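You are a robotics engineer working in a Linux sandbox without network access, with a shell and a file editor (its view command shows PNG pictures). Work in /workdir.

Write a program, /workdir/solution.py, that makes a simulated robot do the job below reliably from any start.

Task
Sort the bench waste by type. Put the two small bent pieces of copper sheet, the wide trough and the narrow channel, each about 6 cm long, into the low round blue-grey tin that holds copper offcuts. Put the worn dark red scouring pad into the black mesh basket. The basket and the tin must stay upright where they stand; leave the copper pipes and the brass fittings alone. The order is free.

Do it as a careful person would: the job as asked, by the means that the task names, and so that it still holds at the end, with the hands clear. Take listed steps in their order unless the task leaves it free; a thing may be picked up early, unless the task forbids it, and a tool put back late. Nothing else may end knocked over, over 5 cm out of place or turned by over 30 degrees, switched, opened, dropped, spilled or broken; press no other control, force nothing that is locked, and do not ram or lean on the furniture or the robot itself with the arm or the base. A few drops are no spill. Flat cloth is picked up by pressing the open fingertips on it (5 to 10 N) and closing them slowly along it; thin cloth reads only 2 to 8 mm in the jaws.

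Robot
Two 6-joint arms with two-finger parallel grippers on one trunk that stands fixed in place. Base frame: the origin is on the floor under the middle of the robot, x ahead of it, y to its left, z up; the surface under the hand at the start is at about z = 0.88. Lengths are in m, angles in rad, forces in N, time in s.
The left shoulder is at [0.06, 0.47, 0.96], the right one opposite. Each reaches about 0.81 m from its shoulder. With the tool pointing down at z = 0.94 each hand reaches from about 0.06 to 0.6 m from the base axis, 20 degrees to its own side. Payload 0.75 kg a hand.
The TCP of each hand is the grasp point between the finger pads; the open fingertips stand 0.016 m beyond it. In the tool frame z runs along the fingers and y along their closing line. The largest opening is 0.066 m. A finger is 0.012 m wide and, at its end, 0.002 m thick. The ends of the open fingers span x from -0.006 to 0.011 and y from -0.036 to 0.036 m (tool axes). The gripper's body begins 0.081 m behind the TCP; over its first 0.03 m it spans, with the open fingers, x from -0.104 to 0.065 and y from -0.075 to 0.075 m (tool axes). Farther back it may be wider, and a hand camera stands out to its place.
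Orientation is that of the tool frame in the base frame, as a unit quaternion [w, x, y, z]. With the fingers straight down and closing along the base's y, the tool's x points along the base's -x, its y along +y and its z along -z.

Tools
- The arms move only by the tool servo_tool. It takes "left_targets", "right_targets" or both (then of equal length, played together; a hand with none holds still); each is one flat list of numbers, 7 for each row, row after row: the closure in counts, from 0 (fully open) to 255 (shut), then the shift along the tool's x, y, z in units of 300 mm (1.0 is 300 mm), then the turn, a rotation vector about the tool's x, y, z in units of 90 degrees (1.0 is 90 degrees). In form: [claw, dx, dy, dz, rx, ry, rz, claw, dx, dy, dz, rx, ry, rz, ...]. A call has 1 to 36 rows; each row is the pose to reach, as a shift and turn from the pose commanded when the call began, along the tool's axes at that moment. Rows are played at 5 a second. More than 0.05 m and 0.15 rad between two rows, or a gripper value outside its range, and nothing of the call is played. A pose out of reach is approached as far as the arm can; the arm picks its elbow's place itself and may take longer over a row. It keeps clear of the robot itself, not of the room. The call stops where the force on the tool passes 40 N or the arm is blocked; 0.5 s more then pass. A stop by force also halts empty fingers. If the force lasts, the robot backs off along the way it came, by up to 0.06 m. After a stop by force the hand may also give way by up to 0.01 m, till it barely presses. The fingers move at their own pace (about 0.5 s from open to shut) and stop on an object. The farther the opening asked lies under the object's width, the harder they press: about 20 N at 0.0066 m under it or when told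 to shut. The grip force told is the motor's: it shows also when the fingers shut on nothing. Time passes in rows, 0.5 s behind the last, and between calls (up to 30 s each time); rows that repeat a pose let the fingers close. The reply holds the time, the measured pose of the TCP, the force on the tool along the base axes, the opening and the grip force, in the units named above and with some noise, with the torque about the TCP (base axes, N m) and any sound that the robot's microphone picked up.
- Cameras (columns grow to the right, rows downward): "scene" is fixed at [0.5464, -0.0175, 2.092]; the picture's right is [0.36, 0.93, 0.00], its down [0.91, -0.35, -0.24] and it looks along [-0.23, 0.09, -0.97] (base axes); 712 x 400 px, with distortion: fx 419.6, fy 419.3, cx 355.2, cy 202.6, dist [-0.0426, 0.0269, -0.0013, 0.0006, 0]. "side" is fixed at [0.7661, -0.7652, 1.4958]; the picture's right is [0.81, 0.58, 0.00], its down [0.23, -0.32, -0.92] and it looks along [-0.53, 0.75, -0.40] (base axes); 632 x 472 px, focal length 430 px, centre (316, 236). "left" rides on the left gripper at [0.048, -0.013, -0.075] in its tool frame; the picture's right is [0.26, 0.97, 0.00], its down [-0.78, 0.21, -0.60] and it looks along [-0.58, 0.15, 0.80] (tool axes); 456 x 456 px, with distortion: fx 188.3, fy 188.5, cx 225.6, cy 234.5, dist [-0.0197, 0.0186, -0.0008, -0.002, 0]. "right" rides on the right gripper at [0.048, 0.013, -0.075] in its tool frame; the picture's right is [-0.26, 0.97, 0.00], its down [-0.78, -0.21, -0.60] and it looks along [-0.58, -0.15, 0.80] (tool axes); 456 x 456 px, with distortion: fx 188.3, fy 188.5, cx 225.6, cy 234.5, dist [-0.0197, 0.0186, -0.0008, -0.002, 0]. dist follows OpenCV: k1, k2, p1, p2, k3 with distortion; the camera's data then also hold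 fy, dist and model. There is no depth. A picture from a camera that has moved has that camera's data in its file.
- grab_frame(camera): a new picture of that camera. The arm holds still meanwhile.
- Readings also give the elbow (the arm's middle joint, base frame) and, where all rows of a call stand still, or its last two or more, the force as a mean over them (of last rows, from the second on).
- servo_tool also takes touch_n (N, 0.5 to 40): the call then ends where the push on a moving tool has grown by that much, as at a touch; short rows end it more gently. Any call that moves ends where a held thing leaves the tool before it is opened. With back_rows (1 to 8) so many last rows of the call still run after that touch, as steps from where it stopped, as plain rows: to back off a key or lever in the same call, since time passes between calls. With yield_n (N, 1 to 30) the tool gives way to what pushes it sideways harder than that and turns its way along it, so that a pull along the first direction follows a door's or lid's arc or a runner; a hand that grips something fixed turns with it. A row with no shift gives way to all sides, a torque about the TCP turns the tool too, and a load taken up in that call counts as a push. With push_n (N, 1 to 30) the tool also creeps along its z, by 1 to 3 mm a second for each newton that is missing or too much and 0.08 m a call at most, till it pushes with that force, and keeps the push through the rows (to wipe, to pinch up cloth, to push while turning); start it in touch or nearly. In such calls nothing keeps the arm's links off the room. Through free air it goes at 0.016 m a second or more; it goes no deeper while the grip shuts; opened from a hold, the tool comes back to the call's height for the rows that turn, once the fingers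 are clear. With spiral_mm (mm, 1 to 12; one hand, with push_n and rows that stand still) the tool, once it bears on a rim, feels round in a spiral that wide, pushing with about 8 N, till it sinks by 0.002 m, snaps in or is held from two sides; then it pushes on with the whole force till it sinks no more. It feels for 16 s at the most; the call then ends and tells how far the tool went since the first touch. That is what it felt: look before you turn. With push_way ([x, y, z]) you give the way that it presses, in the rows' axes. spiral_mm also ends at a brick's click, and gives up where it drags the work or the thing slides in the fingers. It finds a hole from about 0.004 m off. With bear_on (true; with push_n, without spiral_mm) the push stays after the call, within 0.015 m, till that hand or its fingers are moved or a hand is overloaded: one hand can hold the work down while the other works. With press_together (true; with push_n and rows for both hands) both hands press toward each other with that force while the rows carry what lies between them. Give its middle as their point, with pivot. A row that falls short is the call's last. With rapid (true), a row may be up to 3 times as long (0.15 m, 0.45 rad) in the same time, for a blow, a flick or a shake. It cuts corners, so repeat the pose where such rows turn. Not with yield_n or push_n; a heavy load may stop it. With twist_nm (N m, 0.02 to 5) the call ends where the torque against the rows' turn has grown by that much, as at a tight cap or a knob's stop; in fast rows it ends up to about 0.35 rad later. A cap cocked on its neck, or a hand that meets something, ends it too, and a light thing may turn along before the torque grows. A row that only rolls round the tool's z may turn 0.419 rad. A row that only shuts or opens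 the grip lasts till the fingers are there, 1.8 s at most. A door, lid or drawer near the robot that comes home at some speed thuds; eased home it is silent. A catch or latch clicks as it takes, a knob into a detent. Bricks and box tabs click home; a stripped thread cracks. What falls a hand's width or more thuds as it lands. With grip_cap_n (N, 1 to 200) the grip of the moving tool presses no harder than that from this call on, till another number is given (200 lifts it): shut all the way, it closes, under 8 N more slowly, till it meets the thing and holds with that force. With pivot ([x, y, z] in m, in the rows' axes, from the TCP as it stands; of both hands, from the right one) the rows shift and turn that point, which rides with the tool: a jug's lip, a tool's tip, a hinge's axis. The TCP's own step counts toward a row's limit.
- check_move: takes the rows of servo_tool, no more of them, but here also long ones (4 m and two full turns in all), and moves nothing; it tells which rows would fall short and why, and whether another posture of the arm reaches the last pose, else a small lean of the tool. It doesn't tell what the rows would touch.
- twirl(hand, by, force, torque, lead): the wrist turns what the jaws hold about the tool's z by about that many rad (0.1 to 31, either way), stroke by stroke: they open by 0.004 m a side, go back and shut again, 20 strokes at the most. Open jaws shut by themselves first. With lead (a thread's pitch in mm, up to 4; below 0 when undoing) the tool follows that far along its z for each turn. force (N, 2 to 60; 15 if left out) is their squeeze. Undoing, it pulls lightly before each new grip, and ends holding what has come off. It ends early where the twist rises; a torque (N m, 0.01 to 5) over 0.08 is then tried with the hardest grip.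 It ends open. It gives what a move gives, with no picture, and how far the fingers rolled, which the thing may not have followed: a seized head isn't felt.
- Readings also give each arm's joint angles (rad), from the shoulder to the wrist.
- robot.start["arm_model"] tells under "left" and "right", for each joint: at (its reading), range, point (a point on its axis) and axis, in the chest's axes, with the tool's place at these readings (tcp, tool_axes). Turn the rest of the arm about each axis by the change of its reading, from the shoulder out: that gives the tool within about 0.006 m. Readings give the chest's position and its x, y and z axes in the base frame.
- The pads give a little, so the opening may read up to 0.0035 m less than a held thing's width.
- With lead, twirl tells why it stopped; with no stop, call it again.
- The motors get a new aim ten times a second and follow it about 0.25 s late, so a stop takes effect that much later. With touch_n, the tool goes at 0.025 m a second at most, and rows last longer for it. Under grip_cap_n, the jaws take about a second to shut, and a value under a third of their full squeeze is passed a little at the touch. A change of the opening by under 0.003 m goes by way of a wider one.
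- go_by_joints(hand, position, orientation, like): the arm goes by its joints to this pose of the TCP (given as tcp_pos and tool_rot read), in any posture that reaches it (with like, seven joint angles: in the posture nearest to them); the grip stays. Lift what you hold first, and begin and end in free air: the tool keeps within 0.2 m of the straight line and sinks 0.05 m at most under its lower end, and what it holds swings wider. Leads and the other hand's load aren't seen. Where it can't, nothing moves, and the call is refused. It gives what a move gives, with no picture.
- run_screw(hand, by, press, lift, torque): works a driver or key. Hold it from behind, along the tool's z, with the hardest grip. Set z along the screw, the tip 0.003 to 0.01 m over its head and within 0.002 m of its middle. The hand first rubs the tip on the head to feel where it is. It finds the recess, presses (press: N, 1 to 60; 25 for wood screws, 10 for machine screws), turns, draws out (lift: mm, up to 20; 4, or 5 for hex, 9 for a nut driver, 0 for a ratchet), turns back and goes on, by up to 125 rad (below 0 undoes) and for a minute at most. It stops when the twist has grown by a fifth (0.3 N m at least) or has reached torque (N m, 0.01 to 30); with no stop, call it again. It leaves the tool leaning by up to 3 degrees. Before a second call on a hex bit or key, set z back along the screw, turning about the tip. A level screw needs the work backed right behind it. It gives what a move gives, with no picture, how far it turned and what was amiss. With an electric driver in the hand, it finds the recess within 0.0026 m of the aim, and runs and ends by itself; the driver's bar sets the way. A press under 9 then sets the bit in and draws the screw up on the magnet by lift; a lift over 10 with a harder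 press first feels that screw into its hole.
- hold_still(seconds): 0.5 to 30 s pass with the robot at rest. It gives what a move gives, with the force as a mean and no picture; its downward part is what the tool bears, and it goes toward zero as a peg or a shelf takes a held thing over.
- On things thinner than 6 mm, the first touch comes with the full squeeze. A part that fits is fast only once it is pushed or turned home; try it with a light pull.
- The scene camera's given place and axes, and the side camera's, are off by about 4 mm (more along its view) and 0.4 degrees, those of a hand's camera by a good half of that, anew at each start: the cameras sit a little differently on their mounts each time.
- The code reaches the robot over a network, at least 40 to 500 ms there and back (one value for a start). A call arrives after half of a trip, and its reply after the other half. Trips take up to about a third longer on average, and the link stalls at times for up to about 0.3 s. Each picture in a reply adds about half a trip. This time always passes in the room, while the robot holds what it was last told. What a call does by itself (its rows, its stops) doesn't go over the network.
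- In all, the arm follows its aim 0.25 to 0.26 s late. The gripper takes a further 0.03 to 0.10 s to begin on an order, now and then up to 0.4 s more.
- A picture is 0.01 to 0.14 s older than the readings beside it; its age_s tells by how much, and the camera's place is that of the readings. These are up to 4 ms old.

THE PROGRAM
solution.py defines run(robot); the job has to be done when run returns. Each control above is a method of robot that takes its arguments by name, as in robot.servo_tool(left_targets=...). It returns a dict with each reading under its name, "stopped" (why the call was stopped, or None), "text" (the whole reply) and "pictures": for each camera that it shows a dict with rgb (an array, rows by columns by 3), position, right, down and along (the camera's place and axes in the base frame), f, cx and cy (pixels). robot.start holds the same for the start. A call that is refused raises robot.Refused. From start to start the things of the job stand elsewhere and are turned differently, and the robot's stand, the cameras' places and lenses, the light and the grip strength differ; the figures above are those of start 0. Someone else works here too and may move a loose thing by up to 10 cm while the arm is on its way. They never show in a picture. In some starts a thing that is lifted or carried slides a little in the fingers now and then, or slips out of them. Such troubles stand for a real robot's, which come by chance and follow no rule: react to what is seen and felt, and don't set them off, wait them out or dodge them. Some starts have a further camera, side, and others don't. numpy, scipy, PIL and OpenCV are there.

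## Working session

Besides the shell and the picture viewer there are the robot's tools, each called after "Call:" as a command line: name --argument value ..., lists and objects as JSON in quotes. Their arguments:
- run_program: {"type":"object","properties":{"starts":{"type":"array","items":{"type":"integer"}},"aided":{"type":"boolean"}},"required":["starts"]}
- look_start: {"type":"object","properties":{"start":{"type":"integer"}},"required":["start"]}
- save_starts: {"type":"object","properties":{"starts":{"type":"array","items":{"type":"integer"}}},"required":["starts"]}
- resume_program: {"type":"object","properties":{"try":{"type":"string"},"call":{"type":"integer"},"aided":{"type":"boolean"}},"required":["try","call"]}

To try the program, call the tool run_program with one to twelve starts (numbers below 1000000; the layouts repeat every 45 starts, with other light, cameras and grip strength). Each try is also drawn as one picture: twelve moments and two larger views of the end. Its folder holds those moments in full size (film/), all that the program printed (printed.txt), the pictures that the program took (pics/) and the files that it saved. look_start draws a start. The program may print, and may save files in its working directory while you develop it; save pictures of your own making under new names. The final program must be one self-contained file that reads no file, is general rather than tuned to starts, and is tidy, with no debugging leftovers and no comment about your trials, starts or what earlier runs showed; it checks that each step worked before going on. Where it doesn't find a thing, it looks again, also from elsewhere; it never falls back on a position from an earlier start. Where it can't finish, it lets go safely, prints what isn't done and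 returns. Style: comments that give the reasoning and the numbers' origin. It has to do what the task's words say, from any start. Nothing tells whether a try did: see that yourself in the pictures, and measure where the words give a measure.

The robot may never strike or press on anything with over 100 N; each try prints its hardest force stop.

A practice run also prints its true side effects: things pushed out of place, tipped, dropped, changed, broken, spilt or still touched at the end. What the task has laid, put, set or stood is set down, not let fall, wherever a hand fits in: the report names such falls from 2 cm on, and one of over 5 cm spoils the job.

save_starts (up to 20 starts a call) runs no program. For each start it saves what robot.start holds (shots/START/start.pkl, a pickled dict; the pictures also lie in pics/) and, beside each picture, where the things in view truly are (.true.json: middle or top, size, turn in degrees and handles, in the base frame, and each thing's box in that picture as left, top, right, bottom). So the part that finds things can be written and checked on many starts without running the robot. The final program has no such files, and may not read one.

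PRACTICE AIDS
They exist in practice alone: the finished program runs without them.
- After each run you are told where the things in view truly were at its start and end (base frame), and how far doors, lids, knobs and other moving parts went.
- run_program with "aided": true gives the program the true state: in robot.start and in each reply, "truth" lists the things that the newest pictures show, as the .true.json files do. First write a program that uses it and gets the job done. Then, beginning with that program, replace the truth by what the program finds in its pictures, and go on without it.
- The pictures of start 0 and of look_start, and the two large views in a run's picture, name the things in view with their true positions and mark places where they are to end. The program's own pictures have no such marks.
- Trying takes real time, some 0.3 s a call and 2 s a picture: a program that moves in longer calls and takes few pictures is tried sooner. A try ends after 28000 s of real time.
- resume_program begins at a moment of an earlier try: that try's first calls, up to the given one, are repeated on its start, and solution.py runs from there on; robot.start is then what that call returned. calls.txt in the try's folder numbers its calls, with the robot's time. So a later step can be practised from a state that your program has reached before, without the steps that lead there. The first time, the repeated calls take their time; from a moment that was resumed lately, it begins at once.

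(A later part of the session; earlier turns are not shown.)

```bash
cd /workdir; cat dev/src/a_head.py dev/src/c_body.py dev/src/d_room.py dev/src/e_plan.py
```

```text
"""Sort the bench waste: both bent copper pieces into the tin, the scouring pad into the basket.

The job is a loop: survey the bench from above with the arms out of the way, move one thing a
step toward its place, survey again. So a thing that slipped or was moved is simply found anew.
Only the right arm reaches into the tin and only the left into the basket; a thing which that
arm cannot grip where it lies is first slid over the bench under the fingertips.
Lengths are in m and angles in rad, in the base frame unless said otherwise.
"""
from dataclasses import dataclass, replace

import cv2
import numpy as np
from scipy.spatial.transform import Rotation

UP = np.array([0.0, 0.0, 1.0])
BENCH = 0.88
RANDOM = np.random.default_rng(0)

# Measured sizes of the things: length, width and height.
SIZES = {"pad": (0.104, 0.072, 0.012), "trough": (0.056, 0.027, 0.010),
         "channel": (0.056, 0.015, 0.008)}
PIECES = ["trough", "channel"]
TIN_RADIUS, TIN_TOP = 0.042, BENCH + 0.045
OFFCUT_TOP = BENCH + 0.011
BASKET_FOOT, BASKET_RIM, BASKET_TOP = 0.105, 0.126, BENCH + 0.29
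CLUTTER_HEIGHT = 0.035  # the valves, the tallest things within reach besides tin and basket


class Setback(Exception):
    """A step did not work; the bench is surveyed again."""


@dataclass
class Thing:
    name: str
    centre: np.ndarray  # on the bench's surface
    angle: float        # of its long side
    score: float = 1.0  # how well it matched in the picture, 1 at best

    def beyond(self, points):
        """How far points lie outside its outline."""
        sides = (points - self.centre) @ level(self.angle + np.array([0, np.pi / 2])).T
        return (abs(sides) - np.array(SIZES[self.name][:2]) / 2).max(-1)


def ramp(value, low, high):
    return np.clip((value - low) / (high - low), 0.0, 1.0)


def level(angle):
    """Level unit vectors at these headings."""
    return np.stack([np.cos(angle), np.sin(angle), np.zeros_like(angle)], -1)


def apart(a, b):
    """Level distance."""
    return np.hypot(a[..., 0] - b[..., 0], a[..., 1] - b[..., 1])


def combinations(*choices):
    return [grid.ravel() for grid in np.meshgrid(*choices, indexing="ij")]


# ------------------------------------------------------------------------- the arms' geometry
# From robot.start["arm_model"]. Joint angles q: waist, shoulder, elbow, forearm roll, wrist
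# pitch, wrist roll. All functions take whole arrays of postures.

SHOULDERS = {"left": np.array([0.06, 0.47, 0.96]), "right": np.array([0.06, -0.47, 0.96])}
UPPER_ARM, FOREARM, HAND = 0.30585, 0.3, 0.19974  # the last from the wrist to the TCP
UPPER_ARM_BEND = 0.19595
JOINT_LOW = np.array([-3.05, -1.82, 0.035, -3.05, 0.1, -3.05])  # wrist pitch 0 is singular
JOINT_HIGH = np.array([3.05, 1.22, 3.1, 3.05, 2.2, 3.05])
WRIST_TO_TOOL = np.array([[0.0, 0, 1], [0, 1, 0], [-1, 0, 0]])
TIP = np.array([0.0025, 0.0, 0.016])  # the middle between the fingertips, in tool axes
FULL_GAP = 0.066


def turn(axis, angle):
    """Rotation matrices about x, y or z (axis 0, 1, 2)."""
    i, j = (axis + 1) % 3, (axis + 2) % 3
    matrix = np.zeros(np.shape(angle) + (3, 3))
    matrix[..., axis, axis] = 1
    matrix[..., i, i] = matrix[..., j, j] = np.cos(angle)
    matrix[..., j, i], matrix[..., i, j] = np.sin(angle), -np.sin(angle)
    return matrix


def tool_axes(heading, tilt):
    """Fingers leaning from straight down toward the heading, closing on a level line across it."""
    return turn(2, heading) @ turn(1, -np.asarray(tilt)) @ np.diag([-1.0, 1.0, -1.0])


def bearing(hand, point):
    return np.arctan2(point[..., 1] - SHOULDERS[hand][1], point[..., 0] - SHOULDERS[hand][0])


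def links(hand, q):
    """Elbow, wrist and TCP, and the axes of the forearm and of the tool."""
    waist = turn(2, q[..., 0])
    elbow = SHOULDERS[hand] + UPPER_ARM * (waist @ turn(1, q[..., 1] + UPPER_ARM_BEND))[..., 2]
    forearm = waist @ turn(1, q[..., 1] + q[..., 2] - np.pi / 2)
    wrist = elbow + FOREARM * forearm[..., 0]
    tool = forearm @ turn(0, q[..., 3]) @ turn(1, q[..., 4]) @ turn(0, q[..., 5]) @ WRIST_TO_TOOL
    return elbow, wrist, wrist + HAND * tool[..., 2], forearm, tool


def tool_pose(hand, q):
    _, _, tcp, _, tool = links(hand, q)
    return tcp, tool


def tip_at(hand, q):
    tcp, tool = tool_pose(hand, q)
    return tcp + tool @ TIP


def posture(hand, tip, tool):
    """The elbow-up joint angles that put the fingertips there; NaN where out of reach."""
    x, y, z = np.moveaxis(tip - tool @ (TIP + HAND * UP) - SHOULDERS[hand], -1, 0)
    span = np.sqrt(x * x + y * y + z * z)
    with np.errstate(invalid="ignore"):
        rise = np.arccos((UPPER_ARM ** 2 + span ** 2 - FOREARM ** 2) / (2 * UPPER_ARM * span))
        bend = np.arccos((span ** 2 - UPPER_ARM ** 2 - FOREARM ** 2) / (2 * UPPER_ARM * FOREARM))
    waist = np.arctan2(y, x)
    lean = np.pi / 2 - np.arcsin(z / span) - rise
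    forearm = turn(2, waist) @ turn(1, lean + bend - np.pi / 2)
    w = np.swapaxes(forearm, -1, -2) @ tool @ WRIST_TO_TOOL.T
    return np.stack([waist, lean - UPPER_ARM_BEND, bend + UPPER_ARM_BEND,
                     np.arctan2(w[..., 1, 0], -w[..., 2, 0]),
                     np.arccos(np.clip(w[..., 0, 0], -1, 1)),
                     np.arctan2(w[..., 0, 1], w[..., 0, 2])], -1)


def effort(q, other):
    """The distance between postures, each joint weighted by how far it swings the arm."""
    return np.linalg.norm((q - other) * [1.0, 1.0, 0.7, 0.3, 0.4, 0.2], axis=-1)


def raised(hand, q, height):
    """The posture lifted by the shoulder alone.

    The other joints then rest in their friction, so the hand comes down where it went up.
    """
    return q - np.eye(6)[1] * height / apart(tool_pose(hand, q)[0], SHOULDERS[hand])


def overlooking(hand, q, height):
    """The posture raised for a look at where its fingertips were.

    Leaning by over 25 degrees, the hand's camera would look past that place, so the hand first
    rights itself about the wrist.
    """
    _, wrist, _, _, tool = links(hand, q)
    excess = max(np.arccos(-tool[2, 2]) - np.radians(25), 0) * (tool[2, 0] < 0)
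    righted = tool @ turn(1, excess)
    tip = wrist + righted @ (TIP + HAND * UP)
    return raised(hand, posture(hand, tip, righted), height + (tip_at(hand, q) - tip)[2])


def parked(hand, outward=0.45):
    """Leaning back with the fingertips over the basket's height, out of the camera's way."""
    return np.array([outward if hand == "left" else -outward, -0.6, 1.6, 0.0, 1.55, 0.0])


# The arm as balls (x, y, z, radius), close enough together that the rim cannot pass between.
FOREARM_BALLS = np.array([(x, y, 0, 0.024) for x in (0, 0.04) for y in (-0.023, 0.023)]
                         + [(x, 0, 0, 0.016) for x in (0.08, 0.11, 0.14, 0.17)]
                         + [(x, 0, 0, 0.026) for x in (0.2, 0.225, 0.25, 0.275, 0.3)])
GRIPPER_BALLS = np.array(
    [(0, 0, z, 0.032) for z in (-0.18, -0.155, -0.13)]
    + [(x, y, z, 0) for x in (-0.025, 0.025) for y in (-0.075, -0.05, 0.05, 0.075)
       for z in (-0.081, -0.111)]                                            # the fingers' rail
    + [(x, y, z, 0) for x in (-0.104, -0.08, -0.055) for y in (-0.021, 0.021)
       for z in (-0.09, -0.115, -0.14)]                                      # the bracket
    + [(x, y, z, 0) for x, z in ((0.065, -0.081), (0.045, -0.07)) for y in (-0.026, 0.026)])
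# Each finger is a pyramid that widens by 0.3 (x, both ways) and 0.4 (outward) of its height.
FINGER_BALLS = np.array([(TIP[0] + x, side * y, TIP[2] - h, 0) for h in (0, 0.015, 0.035, 0.06)
                         for x, y in ((-0.006 - 0.3 * h, 1e-4), (0.006 + 0.3 * h, 1e-4),
                                      (0, 0.002 + 0.4 * h)) for side in (-1, 1)])
# Bunched in the jaws, the pad sticks out up to 0.07 m, most of it away from the camera.
PAD_BALLS = np.array([(x, side * y, TIP[2] + z, 0.006) for side in (-1, 1)
                      for x, y, z in ((-0.055, 0.01, 0.045), (-0.015, 0.04, 0.065), (0.045, 0.035, 0))])


# -------------------------------------------------------------------------------- planning
# Every choice is the cheapest of many candidates. Costs are 0 when easy and 1 at the limit.

def tight(clearance, least, ample):
    return np.maximum((ample - clearance) / (ample - least), 0) ** 3


class Room:
    """What the arms must keep clear of, from one overhead picture."""

    def __init__(self, picture, tried):
        self.tried = tried  # postures in which a hand has come down before
        self.basket = self.tin = None
        self.things = []
        self.picture = picture
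        self.camera = np.asarray(picture["position"])
        self.view = view = whole_bench(picture, BENCH + 0.006)
        _, labels, stats, _ = cv2.connectedComponentsWithStats(np.uint8(view.foreign < 0.3))
        top = np.zeros(labels.shape, np.uint8)
        if len(stats) > 1:
            largest = np.uint8(labels == 1 + np.argmax(stats[1:, cv2.CC_STAT_AREA]))
            cv2.fillConvexPoly(top, cv2.convexHull(cv2.findNonZero(largest)), 1)
        self.inland = cv2.distanceTransform(top, cv2.DIST_L2, 5) * view.step  # from its edge
        self.heights = np.zeros(labels.shape)

    def focus(self, target):
        """Maps the height of whatever else lies on the bench, 6 mm wider than it is seen."""
        points = self.view.points
        clutter = (self.view.foreign > 0.6) & (self.inland > 0.01)
        clutter &= apart(points, self.tin) > TIN_RADIUS + 0.02
        for share in np.linspace(0, 1, 7):  # the basket leans away from the camera in the map
            height = share * (BASKET_TOP - BENCH)
            scale = (self.camera[2] - BENCH) / (self.camera[2] - BENCH - height)
            radius = BASKET_FOOT + share * (BASKET_RIM - BASKET_FOOT) + 0.015
            clutter &= apart(points, self.camera + scale * (self.basket - self.camera)) > scale * radius
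        heights = CLUTTER_HEIGHT * cv2.morphologyEx(np.uint8(clutter), cv2.MORPH_OPEN, np.ones((2, 2)))
        for thing in self.things:
            heights[thing.beyond(points) < 0.01] = 0
        for thing in self.things:
            if thing is not target:
                heights[thing.beyond(points) < 0] = SIZES[thing.name][2]
        self.heights = cv2.dilate(heights, cv2.getStructuringElement(cv2.MORPH_ELLIPSE, (5, 5)))

    def at(self, chart, points):
        cell = np.rint((points[..., :2] - self.view.points[0, 0, :2]) / self.view.step).astype(int)
        return chart[np.clip(cell[..., 0], 0, chart.shape[0] - 1),
                     np.clip(cell[..., 1], 0, chart.shape[1] - 1)]

    def staleness(self, q):
        """A thing that is still where a hand came down calls for another way of coming down."""
        return sum(0.15 * np.exp(-(np.nan_to_num(effort(q, old)) / 0.12) ** 2) for old in self.tried)

    def strain(self, hand, q, gap, airborne=False, pad=False, in_basket=False):
        """The cost of postures: nearness to things, to the joints' ends and to full stretch."""
        cost = np.full(q.shape[:-1], np.inf)
        valid = ((q > JOINT_LOW) & (q < JOINT_HIGH)).all(-1)
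        gap, q = np.broadcast_to(gap, cost.shape)[valid], q[valid]
        elbow, wrist, tcp, forearm, tool = links(hand, q)
        shoulder = SHOULDERS[hand]

        def placed(balls, origin, axes):
            return origin[:, None] + balls[:, :3] @ np.swapaxes(axes, 1, 2)

        fingers = placed(FINGER_BALLS, tcp, tool) + (
            np.sign(FINGER_BALLS[:, 1:2]) * (tool[:, None, :, 1] * gap[:, None, None] / 2))
        parts = [(placed(GRIPPER_BALLS, tcp, tool), GRIPPER_BALLS[:, 3]),
                 (placed(FOREARM_BALLS, elbow, forearm), FOREARM_BALLS[:, 3]),
                 (shoulder + np.array([[0.6], [0.75], [0.9]]) * (elbow - shoulder)[:, None], [0.035] * 3),
                 (fingers, FINGER_BALLS[:, 3])]
        if pad:  # it may also swing down in the grip
            parts += [(placed(PAD_BALLS, tcp, tool), PAD_BALLS[:, 3]), (tcp[:, None] - 0.1 * UP, [0])]
        points = np.concatenate([part for part, _ in parts], 1).astype(np.float32)
        radii = np.concatenate([part for _, part in parts]).astype(np.float32)
        z = points[..., 2]

        wall = apart(points, self.basket) - (
            BASKET_FOOT + (BASKET_RIM - BASKET_FOOT) * ramp(z, BENCH, BASKET_TOP))
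        if in_basket:
            wall = abs(wall)
        wall, above = wall - 0.004, z - BASKET_TOP  # the rim's tube is 8 mm thick
        basket = outside_corner(wall, above) - radii
        tin = outside_corner(apart(points, self.tin) - TIN_RADIUS, z - TIN_TOP) - radii
        underside = z - radii - BENCH
        heights = self.at(self.heights, points)
        # The hand may truly lean 0.1 rad from its reading, which is 0.01 m at its body; the
        # wrist is 0.015 m off. Near full stretch (0.598 m) friction reads as a stopping force.
        total = (tight(basket.min(1), 0.012, 0.05) + tight(tin.min(1), 0.006, 0.03)
                 + tight(underside[:, :len(GRIPPER_BALLS)].min(1), 0.008, 0.025)
                 + tight(-np.linalg.norm(wrist - shoulder, axis=1), -0.594, -0.54)
                 + tight(np.minimum(q - JOINT_LOW, JOINT_HIGH - q).min(1), 0.03, 0.25)
                 # On the waist's axis the wrist would leave the waist's angle undefined.
                 + tight(((wrist - shoulder) * level(q[:, 0])).sum(1), 0.07, 0.13)
                 + tight(np.linalg.norm(tcp - shoulder, axis=1), 0.15, 0.22)
                 # Clutter's height is a guess and a light touch does no harm: it never forbids.
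                 + 0.5 * ramp(np.where(heights > 0, heights - underside, -1).max(1), -0.003, 0.012))
        if airborne:
            total += tight(fingers[..., 2].min(1) - BENCH, 0.01, 0.06)
        if pad:  # should it slip, it is to land on the bench
            total += 0.3 * (1 - ramp(self.at(self.inland, tcp + 0.04 * tool[..., 2]), 0, 0.1))
        cost[valid] = total
        return cost


def outside_corner(beside, above):
    """Signed distance from an upright cylinder, given those from its wall and its top."""
    return (np.hypot(np.maximum(beside, 0), np.maximum(above, 0))
            + np.minimum(np.maximum(beside, above), 0))


def plan_route(room, hand, start, goal, gap, pad):
    """Postures to pass through: straight on if that is free, else two bred by trial and error."""
    def strains(vias):
        ends = np.ones((len(vias), 1, 1))
        knots = np.concatenate([ends * start, vias, ends * goal], 1)
        share = np.linspace(0, 1, 14)[:, None]
        q = knots[:, :-1, None] * (1 - share) + knots[:, 1:, None] * share
        return (np.minimum(room.strain(hand, q, gap, airborne=True, pad=pad), 500),
                effort(knots[:, 1:], knots[:, :-1]))

    straight = start + np.array([[1 / 3], [2 / 3]]) * (goal - start)
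    strain = strains(straight[None])[0].ravel()
    unavoidable = max(strain[0], strain[-1])
    if strain.max() < unavoidable + 0.05:
        return [goal]
    tucked = np.array([start, goal])
    tucked[:, [1, 2, 4]] = parked(hand)[[1, 2, 4]]
    lifted = np.array([raised(hand, start, 0.25), raised(hand, goal, 0.25)])
    best = np.array([straight, tucked, lifted, (tucked + lifted) / 2])
    for spread in (0.4, 0.3, 0.2, 0.15, 0.1, 0.05):
        vias = np.concatenate([best, np.resize(best, (60, 2, 6)) + RANDOM.normal(0, spread, (60, 2, 6))])
        strain, lengths = strains(vias)
        order = np.argsort((lengths * (1 + 6 * strain.mean(2))).sum(1) + 3 * strain.max((1, 2)))
        best = vias[order[:6]]
    if strain[order[0]].max() > max(unavoidable, 1) + 0.5:
        raise Setback(f"no clear way for the {hand} arm")
    return [*best[0], goal]


@dataclass
class Touch:
    """Where a hand is to come down: to grip a thing, or to slide it along a way."""
    hand: str
    cost: float
    q: np.ndarray
    gap: float
    side: int = 0  # in a grip of the pad, which way along the tool's y the outer finger lies
    way: np.ndarray = None


def carrier(name):
    return "left" if name == "pad" else "right"


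def touching(hand, point, heading, tilt):
    """The posture in which the fingers meet that point.

    Leaning, the 12 mm wide fingertips meet things with their lower edge, short of their middle.
    """
    lean = np.sin(tilt)[..., None]
    return posture(hand, point + 0.006 * abs(lean) * UP + 0.01 * lean * level(heading),
                   tool_axes(heading, tilt))


def grips(room, name, centres, angles):
    """Cost, posture, opening and side of the ways to grip a thing, for each of these places."""
    length, width, _ = SIZES[name]
    if name == "pad":
        # The pad is wider than the jaws, and fingers on top of it only skid. So one finger
        # stands 0.016 m beside an edge and the other on top. They stay 0.022 m from the near end,
        # so that the rest hangs down to the basket's floor, which the hand cannot reach.
        edge, side, skew, tilt = combinations(np.arange(4), [-1, 1], np.radians([-12, 0, 12]),
                                              np.radians([20, 30, 38, 45, 50]))
        outward = angles[:, None] + edge * np.pi / 2
        forward = outward - side * np.pi / 2
        across, along = np.where(edge % 2, [[width], [length]], [[length], [width]])[..., None] / 2
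        beside = centres[:, None] + (across + 0.016) * level(outward) - (along - 0.022) * level(forward)
        heading, gap = forward + skew, np.full(skew.shape, FULL_GAP)
        tips = beside - side[:, None] * FULL_GAP / 2 * level(heading + np.pi / 2)
        cost = 0.1 * (skew / np.radians(12)) ** 2 + 0.3 * abs(np.radians(42) - tilt)
    else:
        # Across its width. Leaning lengthens the reach; a piece met askew turns into the jaws.
        flip, skew, tilt = combinations([0, np.pi], np.radians(np.arange(-40, 41, 10)),
                                        np.radians([-35, -25, -12, 0, 12, 22, 30, 37, 44, 50]))
        heading = angles[:, None] + flip + skew
        tips = centres[:, None] + np.zeros((len(skew), 1))
        # The two pieces can be taken for each other, so the jaws open for the wider one.
        gap = np.minimum(SIZES["trough"][1] / np.cos(skew) + 0.012 * abs(np.tan(skew)) + 0.024,
                         FULL_GAP)
        cost = 0.5 * abs(skew / np.radians(40)) ** 2.5 + 0.12 * tilt ** 2 + 0.05 * (tilt < 0)
        side = np.zeros(len(skew), int)
    hand = carrier(name)
    q = touching(hand, tips, heading, tilt)
    cost = cost + room.strain(hand, q, gap) + tight(room.at(room.inland, tips), 0.005, 0.05)
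    return cost, q, gap, side


def plan_grip(room, thing, near=None):
    """The best grip; with near, one close to that posture is preferred."""
    cost, q, gap, side = grips(room, thing.name, thing.centre[None], np.array([thing.angle]))
    cost += room.staleness(q)
    best = np.argmin(cost[0] + (0 if near is None else 0.5 * np.nan_to_num(effort(q[0], near))))
    return Touch(carrier(thing.name), cost[0, best], q[0, best], gap[best], side[best])


def plan_slide(room, thing, hands, near=None):
    """The best way to slide a thing to where its carrier grips it easily.

    Two fingertips on the pad also turn it; a piece under the shut tips keeps its angle.
    """
    length, width, height = SIZES[thing.name]
    pad = thing.name == "pad"
    steps = np.arange(-0.3, 0.301, 0.025)
    dx, dy, twist = combinations(steps, steps, np.radians([-40, -20, 0, 20, 40] if pad else [0]))
    moves = np.stack([dx, dy, 0 * dx], -1)
    share = np.linspace(0, 1, 13)
    centres = thing.centre + moves[:, None] * share[:, None]
    a, b = combinations(np.linspace(-0.5, 0.5, 5) * length, np.linspace(-0.5, 0.5, 3) * width)
    outline = centres[:, :, None] + np.stack([a, b, 0 * a], -1) @ turn(
        2, -thing.angle - twist[:, None] * share)
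    blocked = ((room.at(room.heights, outline) > 0) | (room.at(room.inland, outline) == 0)
               | (apart(outline, room.tin) < TIN_RADIUS + 0.012)
               | (apart(outline, room.basket) < BASKET_FOOT + 0.015)).sum(2)
    cost = (0.2 + 0.6 * np.hypot(dx, dy) + 0.05 * abs(twist)
            + 0.15 * (blocked.max(1) - blocked[:, 0] + blocked[:, -1])
            + 0.15 * (1 - ramp(room.at(room.inland, centres[:, -1]), 0.03, 0.12)))
    free = np.flatnonzero((cost < 0.8) & (np.hypot(dx, dy) > 0.01))
    cost = cost[free] + grips(room, thing.name, centres[free, -1], thing.angle + twist[free])[0].min(1)
    goals, cost = free[np.argsort(cost)[:120]], np.sort(cost)[:120]

    # Pressed near its leading edge a piece would roll away, so the fingers go 6 mm farther back,
    # and leaning ones up to 12 mm, so that their slanting underside hooks it.
    back = -moves[goals, None, None] / np.hypot(dx, dy)[goals, None, None, None]
    gap = 0.035 if pad else 0.003
    best = Touch(hands[0], np.inf, None, gap)
    for hand in hands if len(goals) else []:
        heading, tilt = combinations(bearing(hand, thing.centre) + np.radians(np.arange(-75, 76, 25)),
                                     np.radians([0, 20, 33, 43, 50]))
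        offset = height * UP if pad else (0.006 + 0.008 * np.sin(tilt))[:, None, None] * back
        ways = touching(hand, centres[goals, None] + offset,
                        heading[:, None] + twist[goals, None, None] * share, tilt[:, None])
        strain = room.strain(hand, ways[:, :, ::4], gap).max(2)
        total = np.where(strain < 1.3, cost[:, None] + 0.4 * strain + 0.03 * tilt, np.inf)
        total += room.staleness(ways[:, :, 0])
        total[~(abs(np.diff(ways, axis=2)) < 0.5).all((2, 3))] = np.inf  # a joint would wrap round
        bias = 0 if near is None else 0.5 * np.nan_to_num(effort(ways[:, :, 0], near))
        choice = np.unravel_index(np.argmin(total + bias), total.shape)
        if total[choice] < best.cost:
            best = Touch(hand, total[choice], ways[choice][0], gap, way=ways[choice])
    return best


def plan_descent(room, hand):
    """Postures from over the basket down into it, as deep as is safe and useful.

    Over the rim the hand can only lean far outward, and it has to right itself while the
    forearm comes down over the rim. For each height, dynamic programming picks the fingertips'
    offset from the middle and their tilt.
    """
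    heading = bearing(hand, room.basket)
    offset, tilt = combinations(np.arange(-0.07, 0.051, 0.01), np.radians(np.arange(-20, 76, 5)))
    heights = np.append(np.arange(BASKET_TOP + 0.13, 1.03, -0.02), np.arange(1.025, 0.97, -0.01))
    tips = room.basket + offset[:, None] * level(heading) + (heights - BENCH)[:, None, None] * UP
    q = posture(hand, tips, tool_axes(heading, tilt))
    strain = room.strain(hand, q, 0.01, pad=True, in_basket=True)
    change = ((offset - offset[:, None]) / 0.025) ** 2 + ((tilt - tilt[:, None]) / 0.2) ** 2
    ways, totals = np.arange(len(tilt))[:, None], strain[0] ** 2
    deepest = None
    for row in range(1, len(heights)):
        onward = totals + np.where(change < 1.5, 0.02 * change, np.inf)
        ways = np.column_stack([ways[onward.argmin(1)], np.arange(len(tilt))])
        totals = onward.min(1) + strain[row] ** 2
        way = np.arange(row + 1), ways[np.argmin(totals + 0.3 * tilt ** 2)]
        # The pad hangs 0.07 m down. Tight places are accepted only to get it well under the rim.
        if heights[row] < BASKET_TOP and strain[way].max() < (1.2 if heights[row] > 1.06 else 0.6):
            deepest = q[way]
    if deepest is None:
        raise Setback("the hand does not fit into the basket")
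    return deepest
```

```bash
cd /workdir; cat dev/src/f_arm.py dev/src/g_job.py
```

```text
# ---------------------------------------------------------------------------------- moving

class Stopped(Setback):
    """The robot ended a move early."""


def subdivide(hand, knots, step):
    """Postures along the knots, within that step and 0.1 rad of each other at the tool."""
    path = []
    for before, q in zip(knots, knots[1:]):
        tcp, tool = tool_pose(hand, np.linspace(before, q, 9))
        angles = Rotation.from_matrix(np.swapaxes(tool[:-1], 1, 2) @ tool[1:]).magnitude()
        size = 8 * max(np.linalg.norm(np.diff(tcp, axis=0), axis=1).max() / step, angles.max() / 0.1)
        path += list(np.linspace(before, q, max(1, int(np.ceil(size))) + 1)[1:])
    return path


class Arm:
    """One arm, steered by its joints with their friction allowed for.

    A joint moves only once its aim leads it by enough to overcome its friction, so every move
    adds that lead in the joint's direction of travel.
    """

    def __init__(self, robot, hand):
        self.robot, self.hand = robot, hand
        self.opening = FULL_GAP
        self.read(robot.start)
        self.aim = self.q.copy()

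    def read(self, reply):
        # The third of the seven readings is a dummy; the left arm's are mirrored.
        mirror = -1 if self.hand == "left" else 1
        self.q = np.delete(reply[f"{self.hand}_joint angles"], 2) * [mirror, 1, 1, mirror, 1, mirror]
        self.tool = Rotation.from_quat(np.roll(reply[f"{self.hand}_tool_rot"], -1)).as_matrix()
        self.tip = np.array(reply[f"{self.hand}_tcp_pos"]) + self.tool @ TIP
        self.gap = reply[f"{self.hand}_finger_gap"]

    def look(self):
        return self.robot.grab_frame(camera=self.hand)["pictures"][self.hand]

    def leads(self, q):
        """The measured leads for turning down and up; the shoulder's grows with its load."""
        load = np.array([apart(point, SHOULDERS[self.hand]) for point in links(self.hand, q)[:3]])
        return (-np.array([0.003, 0.002 + load @ [0.049, 0.048, 0.02], 0.013, 0.004, 0.011, 0.005]),
                np.array([0.003, 0.002, 0.010, 0.004, 0.004, 0.005]))

    def send(self, aims, openings, press=0):
        """One servo call through these aims of the joints and openings of the jaws."""
        origin, axes = tool_pose(self.hand, self.aim)
        options = {"push_n": press, "push_way": (-UP @ axes).tolist()} if press else {}
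        tcp, tool = tool_pose(self.hand, np.array(aims))
        rows = np.column_stack([np.rint(255 * (1 - np.clip(openings, 0, FULL_GAP) / FULL_GAP)),
                                (tcp - origin) @ axes / 0.3,
                                Rotation.from_matrix(axes.T @ tool).as_rotvec() / (np.pi / 2)])
        try:
            reply = self.robot.servo_tool(**{f"{self.hand}_targets": rows.ravel().tolist()}, **options)
        except self.robot.Refused as refusal:
            raise Stopped(f"move refused: {refusal}")
        self.read(reply)
        self.aim, self.opening = np.array(aims[-1]), openings[-1]
        if reply["stopped"] or "out of reach" in reply["text"]:
            self.aim = self.q.copy()  # the robot now holds the place it has got to
            raise Stopped(reply["stopped"] or "out of reach")

    def follow(self, knots, step=0.035, opening=None, press=0):
        """Moves through the postures, bearing down with so many newtons meanwhile."""
        opening = self.opening if opening is None else opening
        start = before = self.q
        lead, aims = self.aim - self.q, [self.aim]
        for q in subdivide(self.hand, [self.q, *knots], step):
            down, up = self.leads(q)
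            # The lead swings over within the first 0.006 rad of a joint's travel.
            lead = lead + (np.where(q > before, up, down) - lead) * (1 - np.exp(-abs(q - before) / 0.006))
            aims.append(q + lead)
            before = q
        aims = subdivide(self.hand, aims, 0.042)
        for first in range(0, len(aims), 24):  # 24 rows of 0.1 rad stay short of half a turn
            part = aims[first:first + 24]
            self.send(part, [opening] * len(part), press)
        # Rows are relative, so the aim is reckoned from the readings and no error piles up.
        self.aim = self.q + np.where(abs(self.q - start) > 0.015, lead,
                                     np.clip(self.aim - self.q, down, up))

    def go(self, knots, **how):
        """follow, for free air: a joint's friction alone can stop a move, so it is taken up again."""
        for _ in range(3):
            try:
                return self.follow(knots, **how)
            except Stopped as stop:
                if "force" not in str(stop):
                    raise
            while len(knots) > 1 and effort(self.q, knots[1]) < effort(knots[0], knots[1]):
                knots = knots[1:]
        self.follow(knots, **how)

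    def lift_to(self, height):
        if self.tip[2] < height - 0.015:
            self.go([raised(self.hand, self.q, height - self.tip[2])], step=0.02)

    def land(self, lowest):
        """Dips by 4 mm at a time till the fingertips stall or are down to that height.

        The force reading is too full of friction to tell a light touch. A joint can stick for
        one dip and then jump, so a stall must last for two.
        """
        aims, heights = [self.aim], [self.tip[2]]
        for count in range(int(np.ceil((self.tip[2] - lowest) / 0.004)) + 3):
            if heights[-1] < lowest + 0.002:
                return
            aims.append(raised(self.hand, aims[-1], -0.004))
            self.send(aims[-1:], [self.opening])
            heights.append(self.tip[2])
            if count > 1 and heights[-3] - heights[-1] < 0.0015:
                return self.send([aims[-3]], [self.opening])  # takes the pressure off again

    def ease_up(self, height):
        """Rises by a few millimetres, feeling for the aim at which the shoulder breaks free."""
        goal, aim = self.tip[2] + height, self.aim.copy()
        aim[1] = self.q[1] + self.leads(self.q)[0][1]
        for shortfall in np.arange(0.008, -0.016, -0.002):
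            self.send([raised(self.hand, aim, -shortfall)], [self.opening])
            if self.tip[2] > goal:
                return

    def jaws(self, opening, rows=1):
        """Opens or shuts in so many steps. Shutting on a thing that shifts can stop the call."""
        for _ in range(3):
            try:
                openings = [*np.linspace(self.gap, opening, rows + 1)[1:], opening]
                return self.send([self.aim] * len(openings), openings)
            except Stopped:
                rows = 1
        raise Setback("the jaws do not move")

    def bunch(self, side):
        """Pins the pad with 7 N under one finger while the one on that side sweeps it up.

        The hand shifts by half the jaws' travel, so that the pinning finger stands still.
        """
        openings = np.clip(np.linspace(1.4, -0.15, 20), 0, 1) * FULL_GAP
        tip, tool = tip_at(self.hand, self.aim), tool_pose(self.hand, self.aim)[1]
        shifts = -side * (FULL_GAP - np.maximum(openings, SIZES["pad"][2]))[:, None] / 2 * tool[:, 1]
        try:
            self.send(posture(self.hand, tip + shifts, tool), openings, press=7)
        except Stopped:
            self.jaws(0.0)
        self.aim = self.q.copy()


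# --------------------------------------------------------------------------------- the job

SURE, LIKELY = 0.62, 0.35  # from overhead the things score 0.7 to 0.9, pipes and tools under 0.55
HOVER, LOW_HOVER = 0.085, 0.035
ROUNDS = 18  # three things, each with a slide and a grip, three times over


class Job:
    def __init__(self, robot):
        self.robot = robot
        self.arms = {hand: Arm(robot, hand) for hand in SHOULDERS}
        self.room = None
        self.pieces_in_tin = 0
        self.pad_in_basket = False
        self.other_copper = 0.0  # overhead map of pipes and the like, once the pieces are known
        self.ruled_out = []      # places where a closer look found nothing of the job
        self.tried = []          # postures in which a hand has come down
        self.misses = 0          # grips since a thing was last delivered

    def picture(self, camera):
        return self.robot.grab_frame(camera=camera)["pictures"][camera]

    def watch_basket(self):
        """The basket is the one thing the arms could knock over, and someone may move it."""
        moved = False
        for _ in range(5):
            basket, _ = find_basket(self.picture("scene"), self.room.basket)
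            if apart(basket, self.room.basket) < 0.012:
                break
            self.room.basket, moved = basket, True
            self.robot.hold_still(seconds=1.0)  # it may still be on its way
        if moved:
            raise Setback("the basket has been moved")

    def travel(self, arm, goal, opening=None, pad=False):
        """Goes by a clear route, with a look at the basket before each stretch that passes it."""
        gap = max(arm.gap, opening or 0)
        route = plan_route(self.room, arm.hand, arm.q, goal, gap, pad)
        path = np.array(subdivide(arm.hand, [arm.q, *route], 0.025 if pad else 0.035))
        near = np.min([apart(point, self.room.basket) for point in links(arm.hand, path)[:3]], 0) < 0.3
        for part in np.array_split(np.arange(len(path)), 1 + len(path) // (14 if near.any() else 99)):
            if near[part].any() and len(path) > 4:
                self.watch_basket()
            arm.go(list(path[part]), step=0.04, opening=opening)

    def park(self, arm):
        if effort(arm.q, parked(arm.hand)) > 0.1:
            arm.lift_to(BENCH + 0.07)
            self.travel(arm, parked(arm.hand), opening=0.03)

    def pictures(self):
        """The overhead picture, then others for as long as something is missing."""
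        yield self.picture("scene")
        if "side" in self.robot.start["pictures"]:
            yield self.picture("side")
        for hand, arm in self.arms.items():
            for outward in (-0.4, -0.9):  # parked, the hands are above everything
                arm.go([parked(hand, outward)])
                picture = arm.look()
                arm.go([parked(hand)])
                yield picture

    def survey(self):
        """Finds basket and tin, and the things that still lie on the bench."""
        room = None
        for picture in self.pictures():
            room = room or Room(picture, self.tried)
            if room.basket is None:
                basket, score = find_basket(picture)
                room.basket = basket if score > 0.3 else None
            if room.tin is None:
                tin, score = find_tin(picture)
                room.tin = tin if score > 0.55 else None
            if room.basket is not None and room.tin is not None and self.spot(room, picture):
                break
        if room.basket is None or room.tin is None:
            raise Setback("the basket or the tin cannot be found")
        self.room = room

    def spot(self, room, picture):
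        """Adds the things in this picture to the room; tells whether all are accounted for."""
        overhead = picture is room.picture
        view = whole_bench(picture, BENCH + 0.006)
        in_basket = apart(view.points, room.basket) < BASKET_FOOT
        self.pad_in_basket |= bool((view.red * in_basket).sum() * view.step ** 2 > 0.0015)
        allowed = (view.seen & ~in_basket & (apart(view.points, room.tin) > TIN_RADIUS + 0.005)
                   & (room.at(room.inland, view.points) > 0)
                   & np.any([apart(view.points, shoulder) < 0.8 for shoulder in SHOULDERS.values()], 0))
        for place in self.ruled_out:
            allowed &= apart(view.points, place) > 0.03
        if overhead:  # so a piece that has slipped shows even among the pipes
            view.copper *= 1 - self.other_copper
            view.foreign *= 1 - self.other_copper
        pieces = view.pieces(allowed, view.foreign)
        if overhead and not np.any(self.other_copper) and pieces[1].score > SURE:
            aside = np.all([piece.beyond(view.points) > 0.01 for piece in pieces], 0)
            self.other_copper = np.float32(view.blur(view.copper, 0.002) > 0.12) * aside

        complete = True
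        for names, found, missing in ((["pad"], view.pads(allowed), 1 - self.pad_in_basket),
                                      (PIECES, pieces, 2 - self.pieces_in_tin)):
            known = [thing for thing in room.things if thing.name in names]
            for thing in found:
                new = overhead or all(apart(thing.centre, other.centre) > 0.06 for other in known)
                needed = (LIKELY if overhead and len(known) < missing else SURE)
                if new and len(known) < len(names) and thing.score > needed:
                    known.append(thing)
                    # The other cameras look aslant, so what they find counts as unconfirmed.
                    room.things.append(thing if overhead else replace(thing, score=LIKELY))
            complete &= len(known) >= missing
        return complete

    def sight(self, picture, thing):
        """The thing as the hand's camera has it, which is what counts for the fingers."""
        pad = thing.name == "pad"
        view = View(picture, thing.centre + SIZES[thing.name][2] / 2 * UP, 0.16, 0.0015)
        # Seen aslant a pipe can pass for a piece, so one that has moved far is sought from above.
        allowed = ((apart(view.points, thing.centre) < (0.12 if pad else 0.04)) & view.seen
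                   & (apart(view.points, self.room.tin) > TIN_RADIUS))
        for match in view.pads(allowed) if pad else view.pieces(allowed, view.copper)[:1]:
            # From close by the pieces score over 0.7 and a coil of pipe up to 0.6.
            if match.score > (0.45 if thing.score > SURE or pad else 0.66):
                return replace(match, score=max(match.score, thing.score))
        if thing.score < SURE:
            self.ruled_out.append(thing.centre)
        raise Setback(f"no {thing.name} where it was seen")

    def close_look(self, picture, arm, thing, touch):
        """From just above, the view is so flat that it tells left from right best."""
        if thing.name == "pad":
            behind_outer_finger = arm.tip + arm.tool @ [0.05, touch.side * FULL_GAP / 2, 0]
            seen = near_corner(picture, thing, behind_outer_finger)
        else:
            seen = self.sight(picture, thing)
        shift, across = seen.centre - thing.centre, arm.tool[:, 1] * [1, 1, 0]
        if np.linalg.norm(shift) > 0.028:  # it has been moved
            return seen
        return replace(thing, centre=thing.centre + (shift + (shift @ across) * across) / 2)

    def come_down(self, thing, touch, replan):
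        """Closes in on a thing by sight, planning anew at each look, and lands the fingertips."""
        arm, low = self.arms[touch.hand], False
        for _ in range(6):
            self.travel(arm, raised(arm.hand, touch.q, LOW_HOVER) if low
                        else overlooking(arm.hand, touch.q, HOVER), opening=max(touch.gap, 0.045))
            picture = arm.look()
            try:
                seen = self.close_look(picture, arm, thing, touch) if low else self.sight(picture, thing)
            except Setback:
                self.tried.append(touch.q)
                raise
            error = apart(seen.centre, thing.centre)
            thing, earlier, touch = seen, touch, replan(seen, touch.q)
            if touch.cost > 1.6:
                raise Setback(f"the {thing.name} lies out of reach")
            settled = effort(touch.q, earlier.q) < 0.2 and error < 0.028
            # A fingertip cannot miss the pad's top, so sliding it needs no close look.
            if settled and (low or (thing.name == "pad" and touch.way is not None)):
                break
            low = settled
        else:
            raise Setback(f"the {thing.name} cannot be made out")
        self.tried.append(touch.q)
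        self.land(arm, touch, 0.028)
        if thing.name in PIECES and touch.way is None:
            # A stretched arm sags up to 0.01 m more than it reads. If the bench is met early, the
            # camera was that much lower, and the piece is nearer than it seemed.
            tip, sightline = tip_at(arm.hand, touch.q), np.asarray(picture["position"]) - thing.centre
            shift = sightline * (arm.tip[2] - tip[2]) / sightline[2]
            corrected = posture(arm.hand, tip + shift, tool_pose(arm.hand, touch.q)[1])
            if np.hypot(*shift[:2]) > 0.006 and np.isfinite(corrected).all():
                touch = replace(touch, q=corrected)
                self.land(arm, touch, 0.02)
        return arm, thing, touch

    @staticmethod
    def land(arm, touch, height):
        """The bench is known to 5 mm and the arm arrives within 7 mm; the rest is felt."""
        arm.go([raised(arm.hand, touch.q, height), raised(arm.hand, touch.q, 0.013)],
               step=0.012, opening=touch.gap)
        arm.land(tip_at(arm.hand, touch.q)[2] - 0.012)

    def slide(self, thing, touch):
        arm, thing, touch = self.come_down(
            thing, touch, lambda seen, near: plan_slide(self.room, seen, [touch.hand], near))
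        arm.follow(list(touch.way[1:] + arm.q - touch.q), step=0.006, press=2)

    def grip_piece(self, arm):
        """Shuts the jaws on a piece that lies between the fingertips.

        Held by its two edges, the trough rolls out of the jaws. Lifted a little, one finger
        passes over its flat side and the upturned side is pinched, which holds. Upside down it
        has no such side, so every third try does without.
        """
        arm.jaws(0.0, rows=4)
        for _ in range(2):
            if arm.gap > 0.02 and self.misses % 3:
                arm.jaws(arm.gap + 0.008)
                arm.ease_up(0.002)
                arm.jaws(0.0, rows=4)

    def holds(self, arm):
        """The pad's edge and the trough's side can read under 1 mm; then the camera tells."""
        return arm.gap > 0.004 or in_hand(arm.look(), arm.tip, arm.tool)[0]

    def carry(self, thing, touch):
        arm, thing, touch = self.come_down(
            thing, touch, lambda seen, near: plan_grip(self.room, seen, near))
        pad = thing.name == "pad"
        self.misses += 1
        if pad:
            arm.bunch(touch.side)
        else:
            self.grip_piece(arm)
        for attempt in range(4):
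            try:
                arm.lift_to(BENCH + (0.11 if pad else 0.075))
                if not self.holds(arm):
                    break
                # Bunched, the pad reads 4 to 8 mm. With less it hangs by its edge alone, which
                # is risked only on every third try.
                if pad and attempt == 0 and arm.gap < 0.0035 and self.misses % 3:
                    return self.lay_back(arm, touch, pad)
                if pad:
                    self.put_in_basket(arm)
                else:
                    self.put_in_tin(arm, np.arccos(-tool_pose(arm.hand, touch.q)[1][2, 2]))
                self.misses = 0
                return
            except Setback as setback:
                print(f"Carrying the {thing.name}: {setback}.")
        else:
            self.lay_back(arm, touch, pad)
        raise Setback(f"the {thing.name} is not in the hand")

    def lay_back(self, arm, touch, pad):
        self.travel(arm, raised(arm.hand, touch.q, 0.11 if pad else HOVER), pad=pad)
        arm.go([raised(arm.hand, touch.q, 0.02 if pad else 0.008)], step=0.015)
        arm.jaws(touch.gap, rows=2)

    def over_tin(self, arm):
        """Brings the hand upright over the tin; gives the hand's picture and the tool's axes."""
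        room, hand = self.room, arm.hand
        for _ in range(4):
            tools = tool_axes(bearing(hand, room.tin) + np.radians(np.arange(-150, 151, 30)), 0.0)
            # 0.015 m past the middle, the fingers hide less of the rim from the camera.
            q = posture(hand, room.tin + (TIN_TOP - BENCH + 0.045) * UP - 0.015 * tools[..., 0], tools)
            cost = room.strain(hand, q, 0.02) + 0.1 * np.nan_to_num(effort(q, arm.q))
            if cost.min() > 1.5:
                raise Setback("the tin is out of reach")
            self.travel(arm, q[np.argmin(cost)])
            picture = arm.look()
            tin, score = tin_below(picture, room.tin, arm.tip)
            confirmed = score > 0.6 and apart(tin, room.tin) < 0.025  # the tin scores over 0.75
            if score <= 0.6:
                tin, score = find_tin(self.picture("scene"))
            if score > 0.55:
                room.tin = tin
            if confirmed:
                return picture, tools[np.argmin(cost)]
        raise Setback("the tin cannot be made out")

    def put_in_tin(self, arm, tilt):
        """Upright the fingers fit into the tin; a piece gripped with a tilt now slopes that much."""
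        picture, tool = self.over_tin(arm)
        held, aside = in_hand(picture, arm.tip, arm.tool)
        pinched = arm.gap < 0.004
        # Pinched by its side, the trough reaches 0.01 m under the fingertips, and to one side.
        hang = SIZES["trough"][0] / 2 * np.sin(tilt) + (0.01 if pinched else 0.002)
        goal = self.room.tin - pinched * np.clip(0.9 * aside, -0.012, 0.012) * tool[:, 1]
        goal[2] = OFFCUT_TOP + 0.003 + hang
        # From 0.015 m above that it feels its way, since the other piece may lie there.
        heights = np.append(np.arange(arm.tip[2] - goal[2] - 0.005, 0.02, -0.012), 0.015)
        try:
            arm.go(list(posture(arm.hand, goal + heights[:, None] * UP, tool)), step=0.012)
            arm.land(goal[2])
        except Stopped:
            if arm.tip[2] > TIN_TOP + hang:
                raise
        arm.jaws(arm.gap + 0.012, rows=2)
        self.pieces_in_tin += int(held or not pinched)
        arm.go(list(posture(arm.hand, arm.tip + np.array([[0.02], [0.04], [0.07]]) * UP, arm.tool)),
               step=0.015)

    def put_in_basket(self, arm):
        descent = plan_descent(self.room, arm.hand)
        self.travel(arm, descent[0], pad=True)
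        self.watch_basket()
        try:
            arm.go(list(descent[1:]), step=0.02)
            arm.jaws(0.025, rows=2)
        finally:
            arm.go(list(descent[np.argmin(effort(descent, arm.q))::-1]), step=0.03)

    def advance(self):
        """Moves the first thing that can be moved; tells whether there was one."""
        for thing in self.room.things:
            self.room.focus(thing)
            grip = plan_grip(self.room, thing)
            if grip.cost > 0.3:
                slide = plan_slide(self.room, thing, list(SHOULDERS))
                if slide.cost < min(grip.cost, 1.3):
                    self.slide(thing, slide)
                    return True
            if grip.cost < 1.3:
                self.carry(thing, grip)
                return True
        return False

    def work(self):
        # The open fingers may start astride the basket's rim, so they first go straight up.
        for arm in self.arms.values():
            arm.go([posture(arm.hand, arm.tip + 0.045 * UP, arm.tool), parked(arm.hand)])
        for rounds_left in range(ROUNDS, -1, -1):
            try:
                for arm in self.arms.values():
                    self.park(arm)
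                self.survey()
                if not rounds_left or not self.advance():
                    return
            except Setback as setback:
                print(f"Looking again: {setback}.")

    def report(self):
        lying = [thing.name for thing in self.room.things] if self.room else []
        undone = [f"the {name} still lies on the bench" for name in lying]
        if not self.pad_in_basket and "pad" not in lying:
            undone.append("the pad is seen neither in the basket nor on the bench")
        if self.pieces_in_tin + sum(name in PIECES for name in lying) < len(PIECES):
            undone.append("a copper piece was not set down in the tin, nor is it seen on the bench")
        print("Not done: " + "; ".join(undone) + "." if undone else "All sorted.")


def run(robot):
    job = Job(robot)
    try:
        job.work()
    except Setback as setback:
        print(f"Giving up: {setback}.")
    job.report()
```

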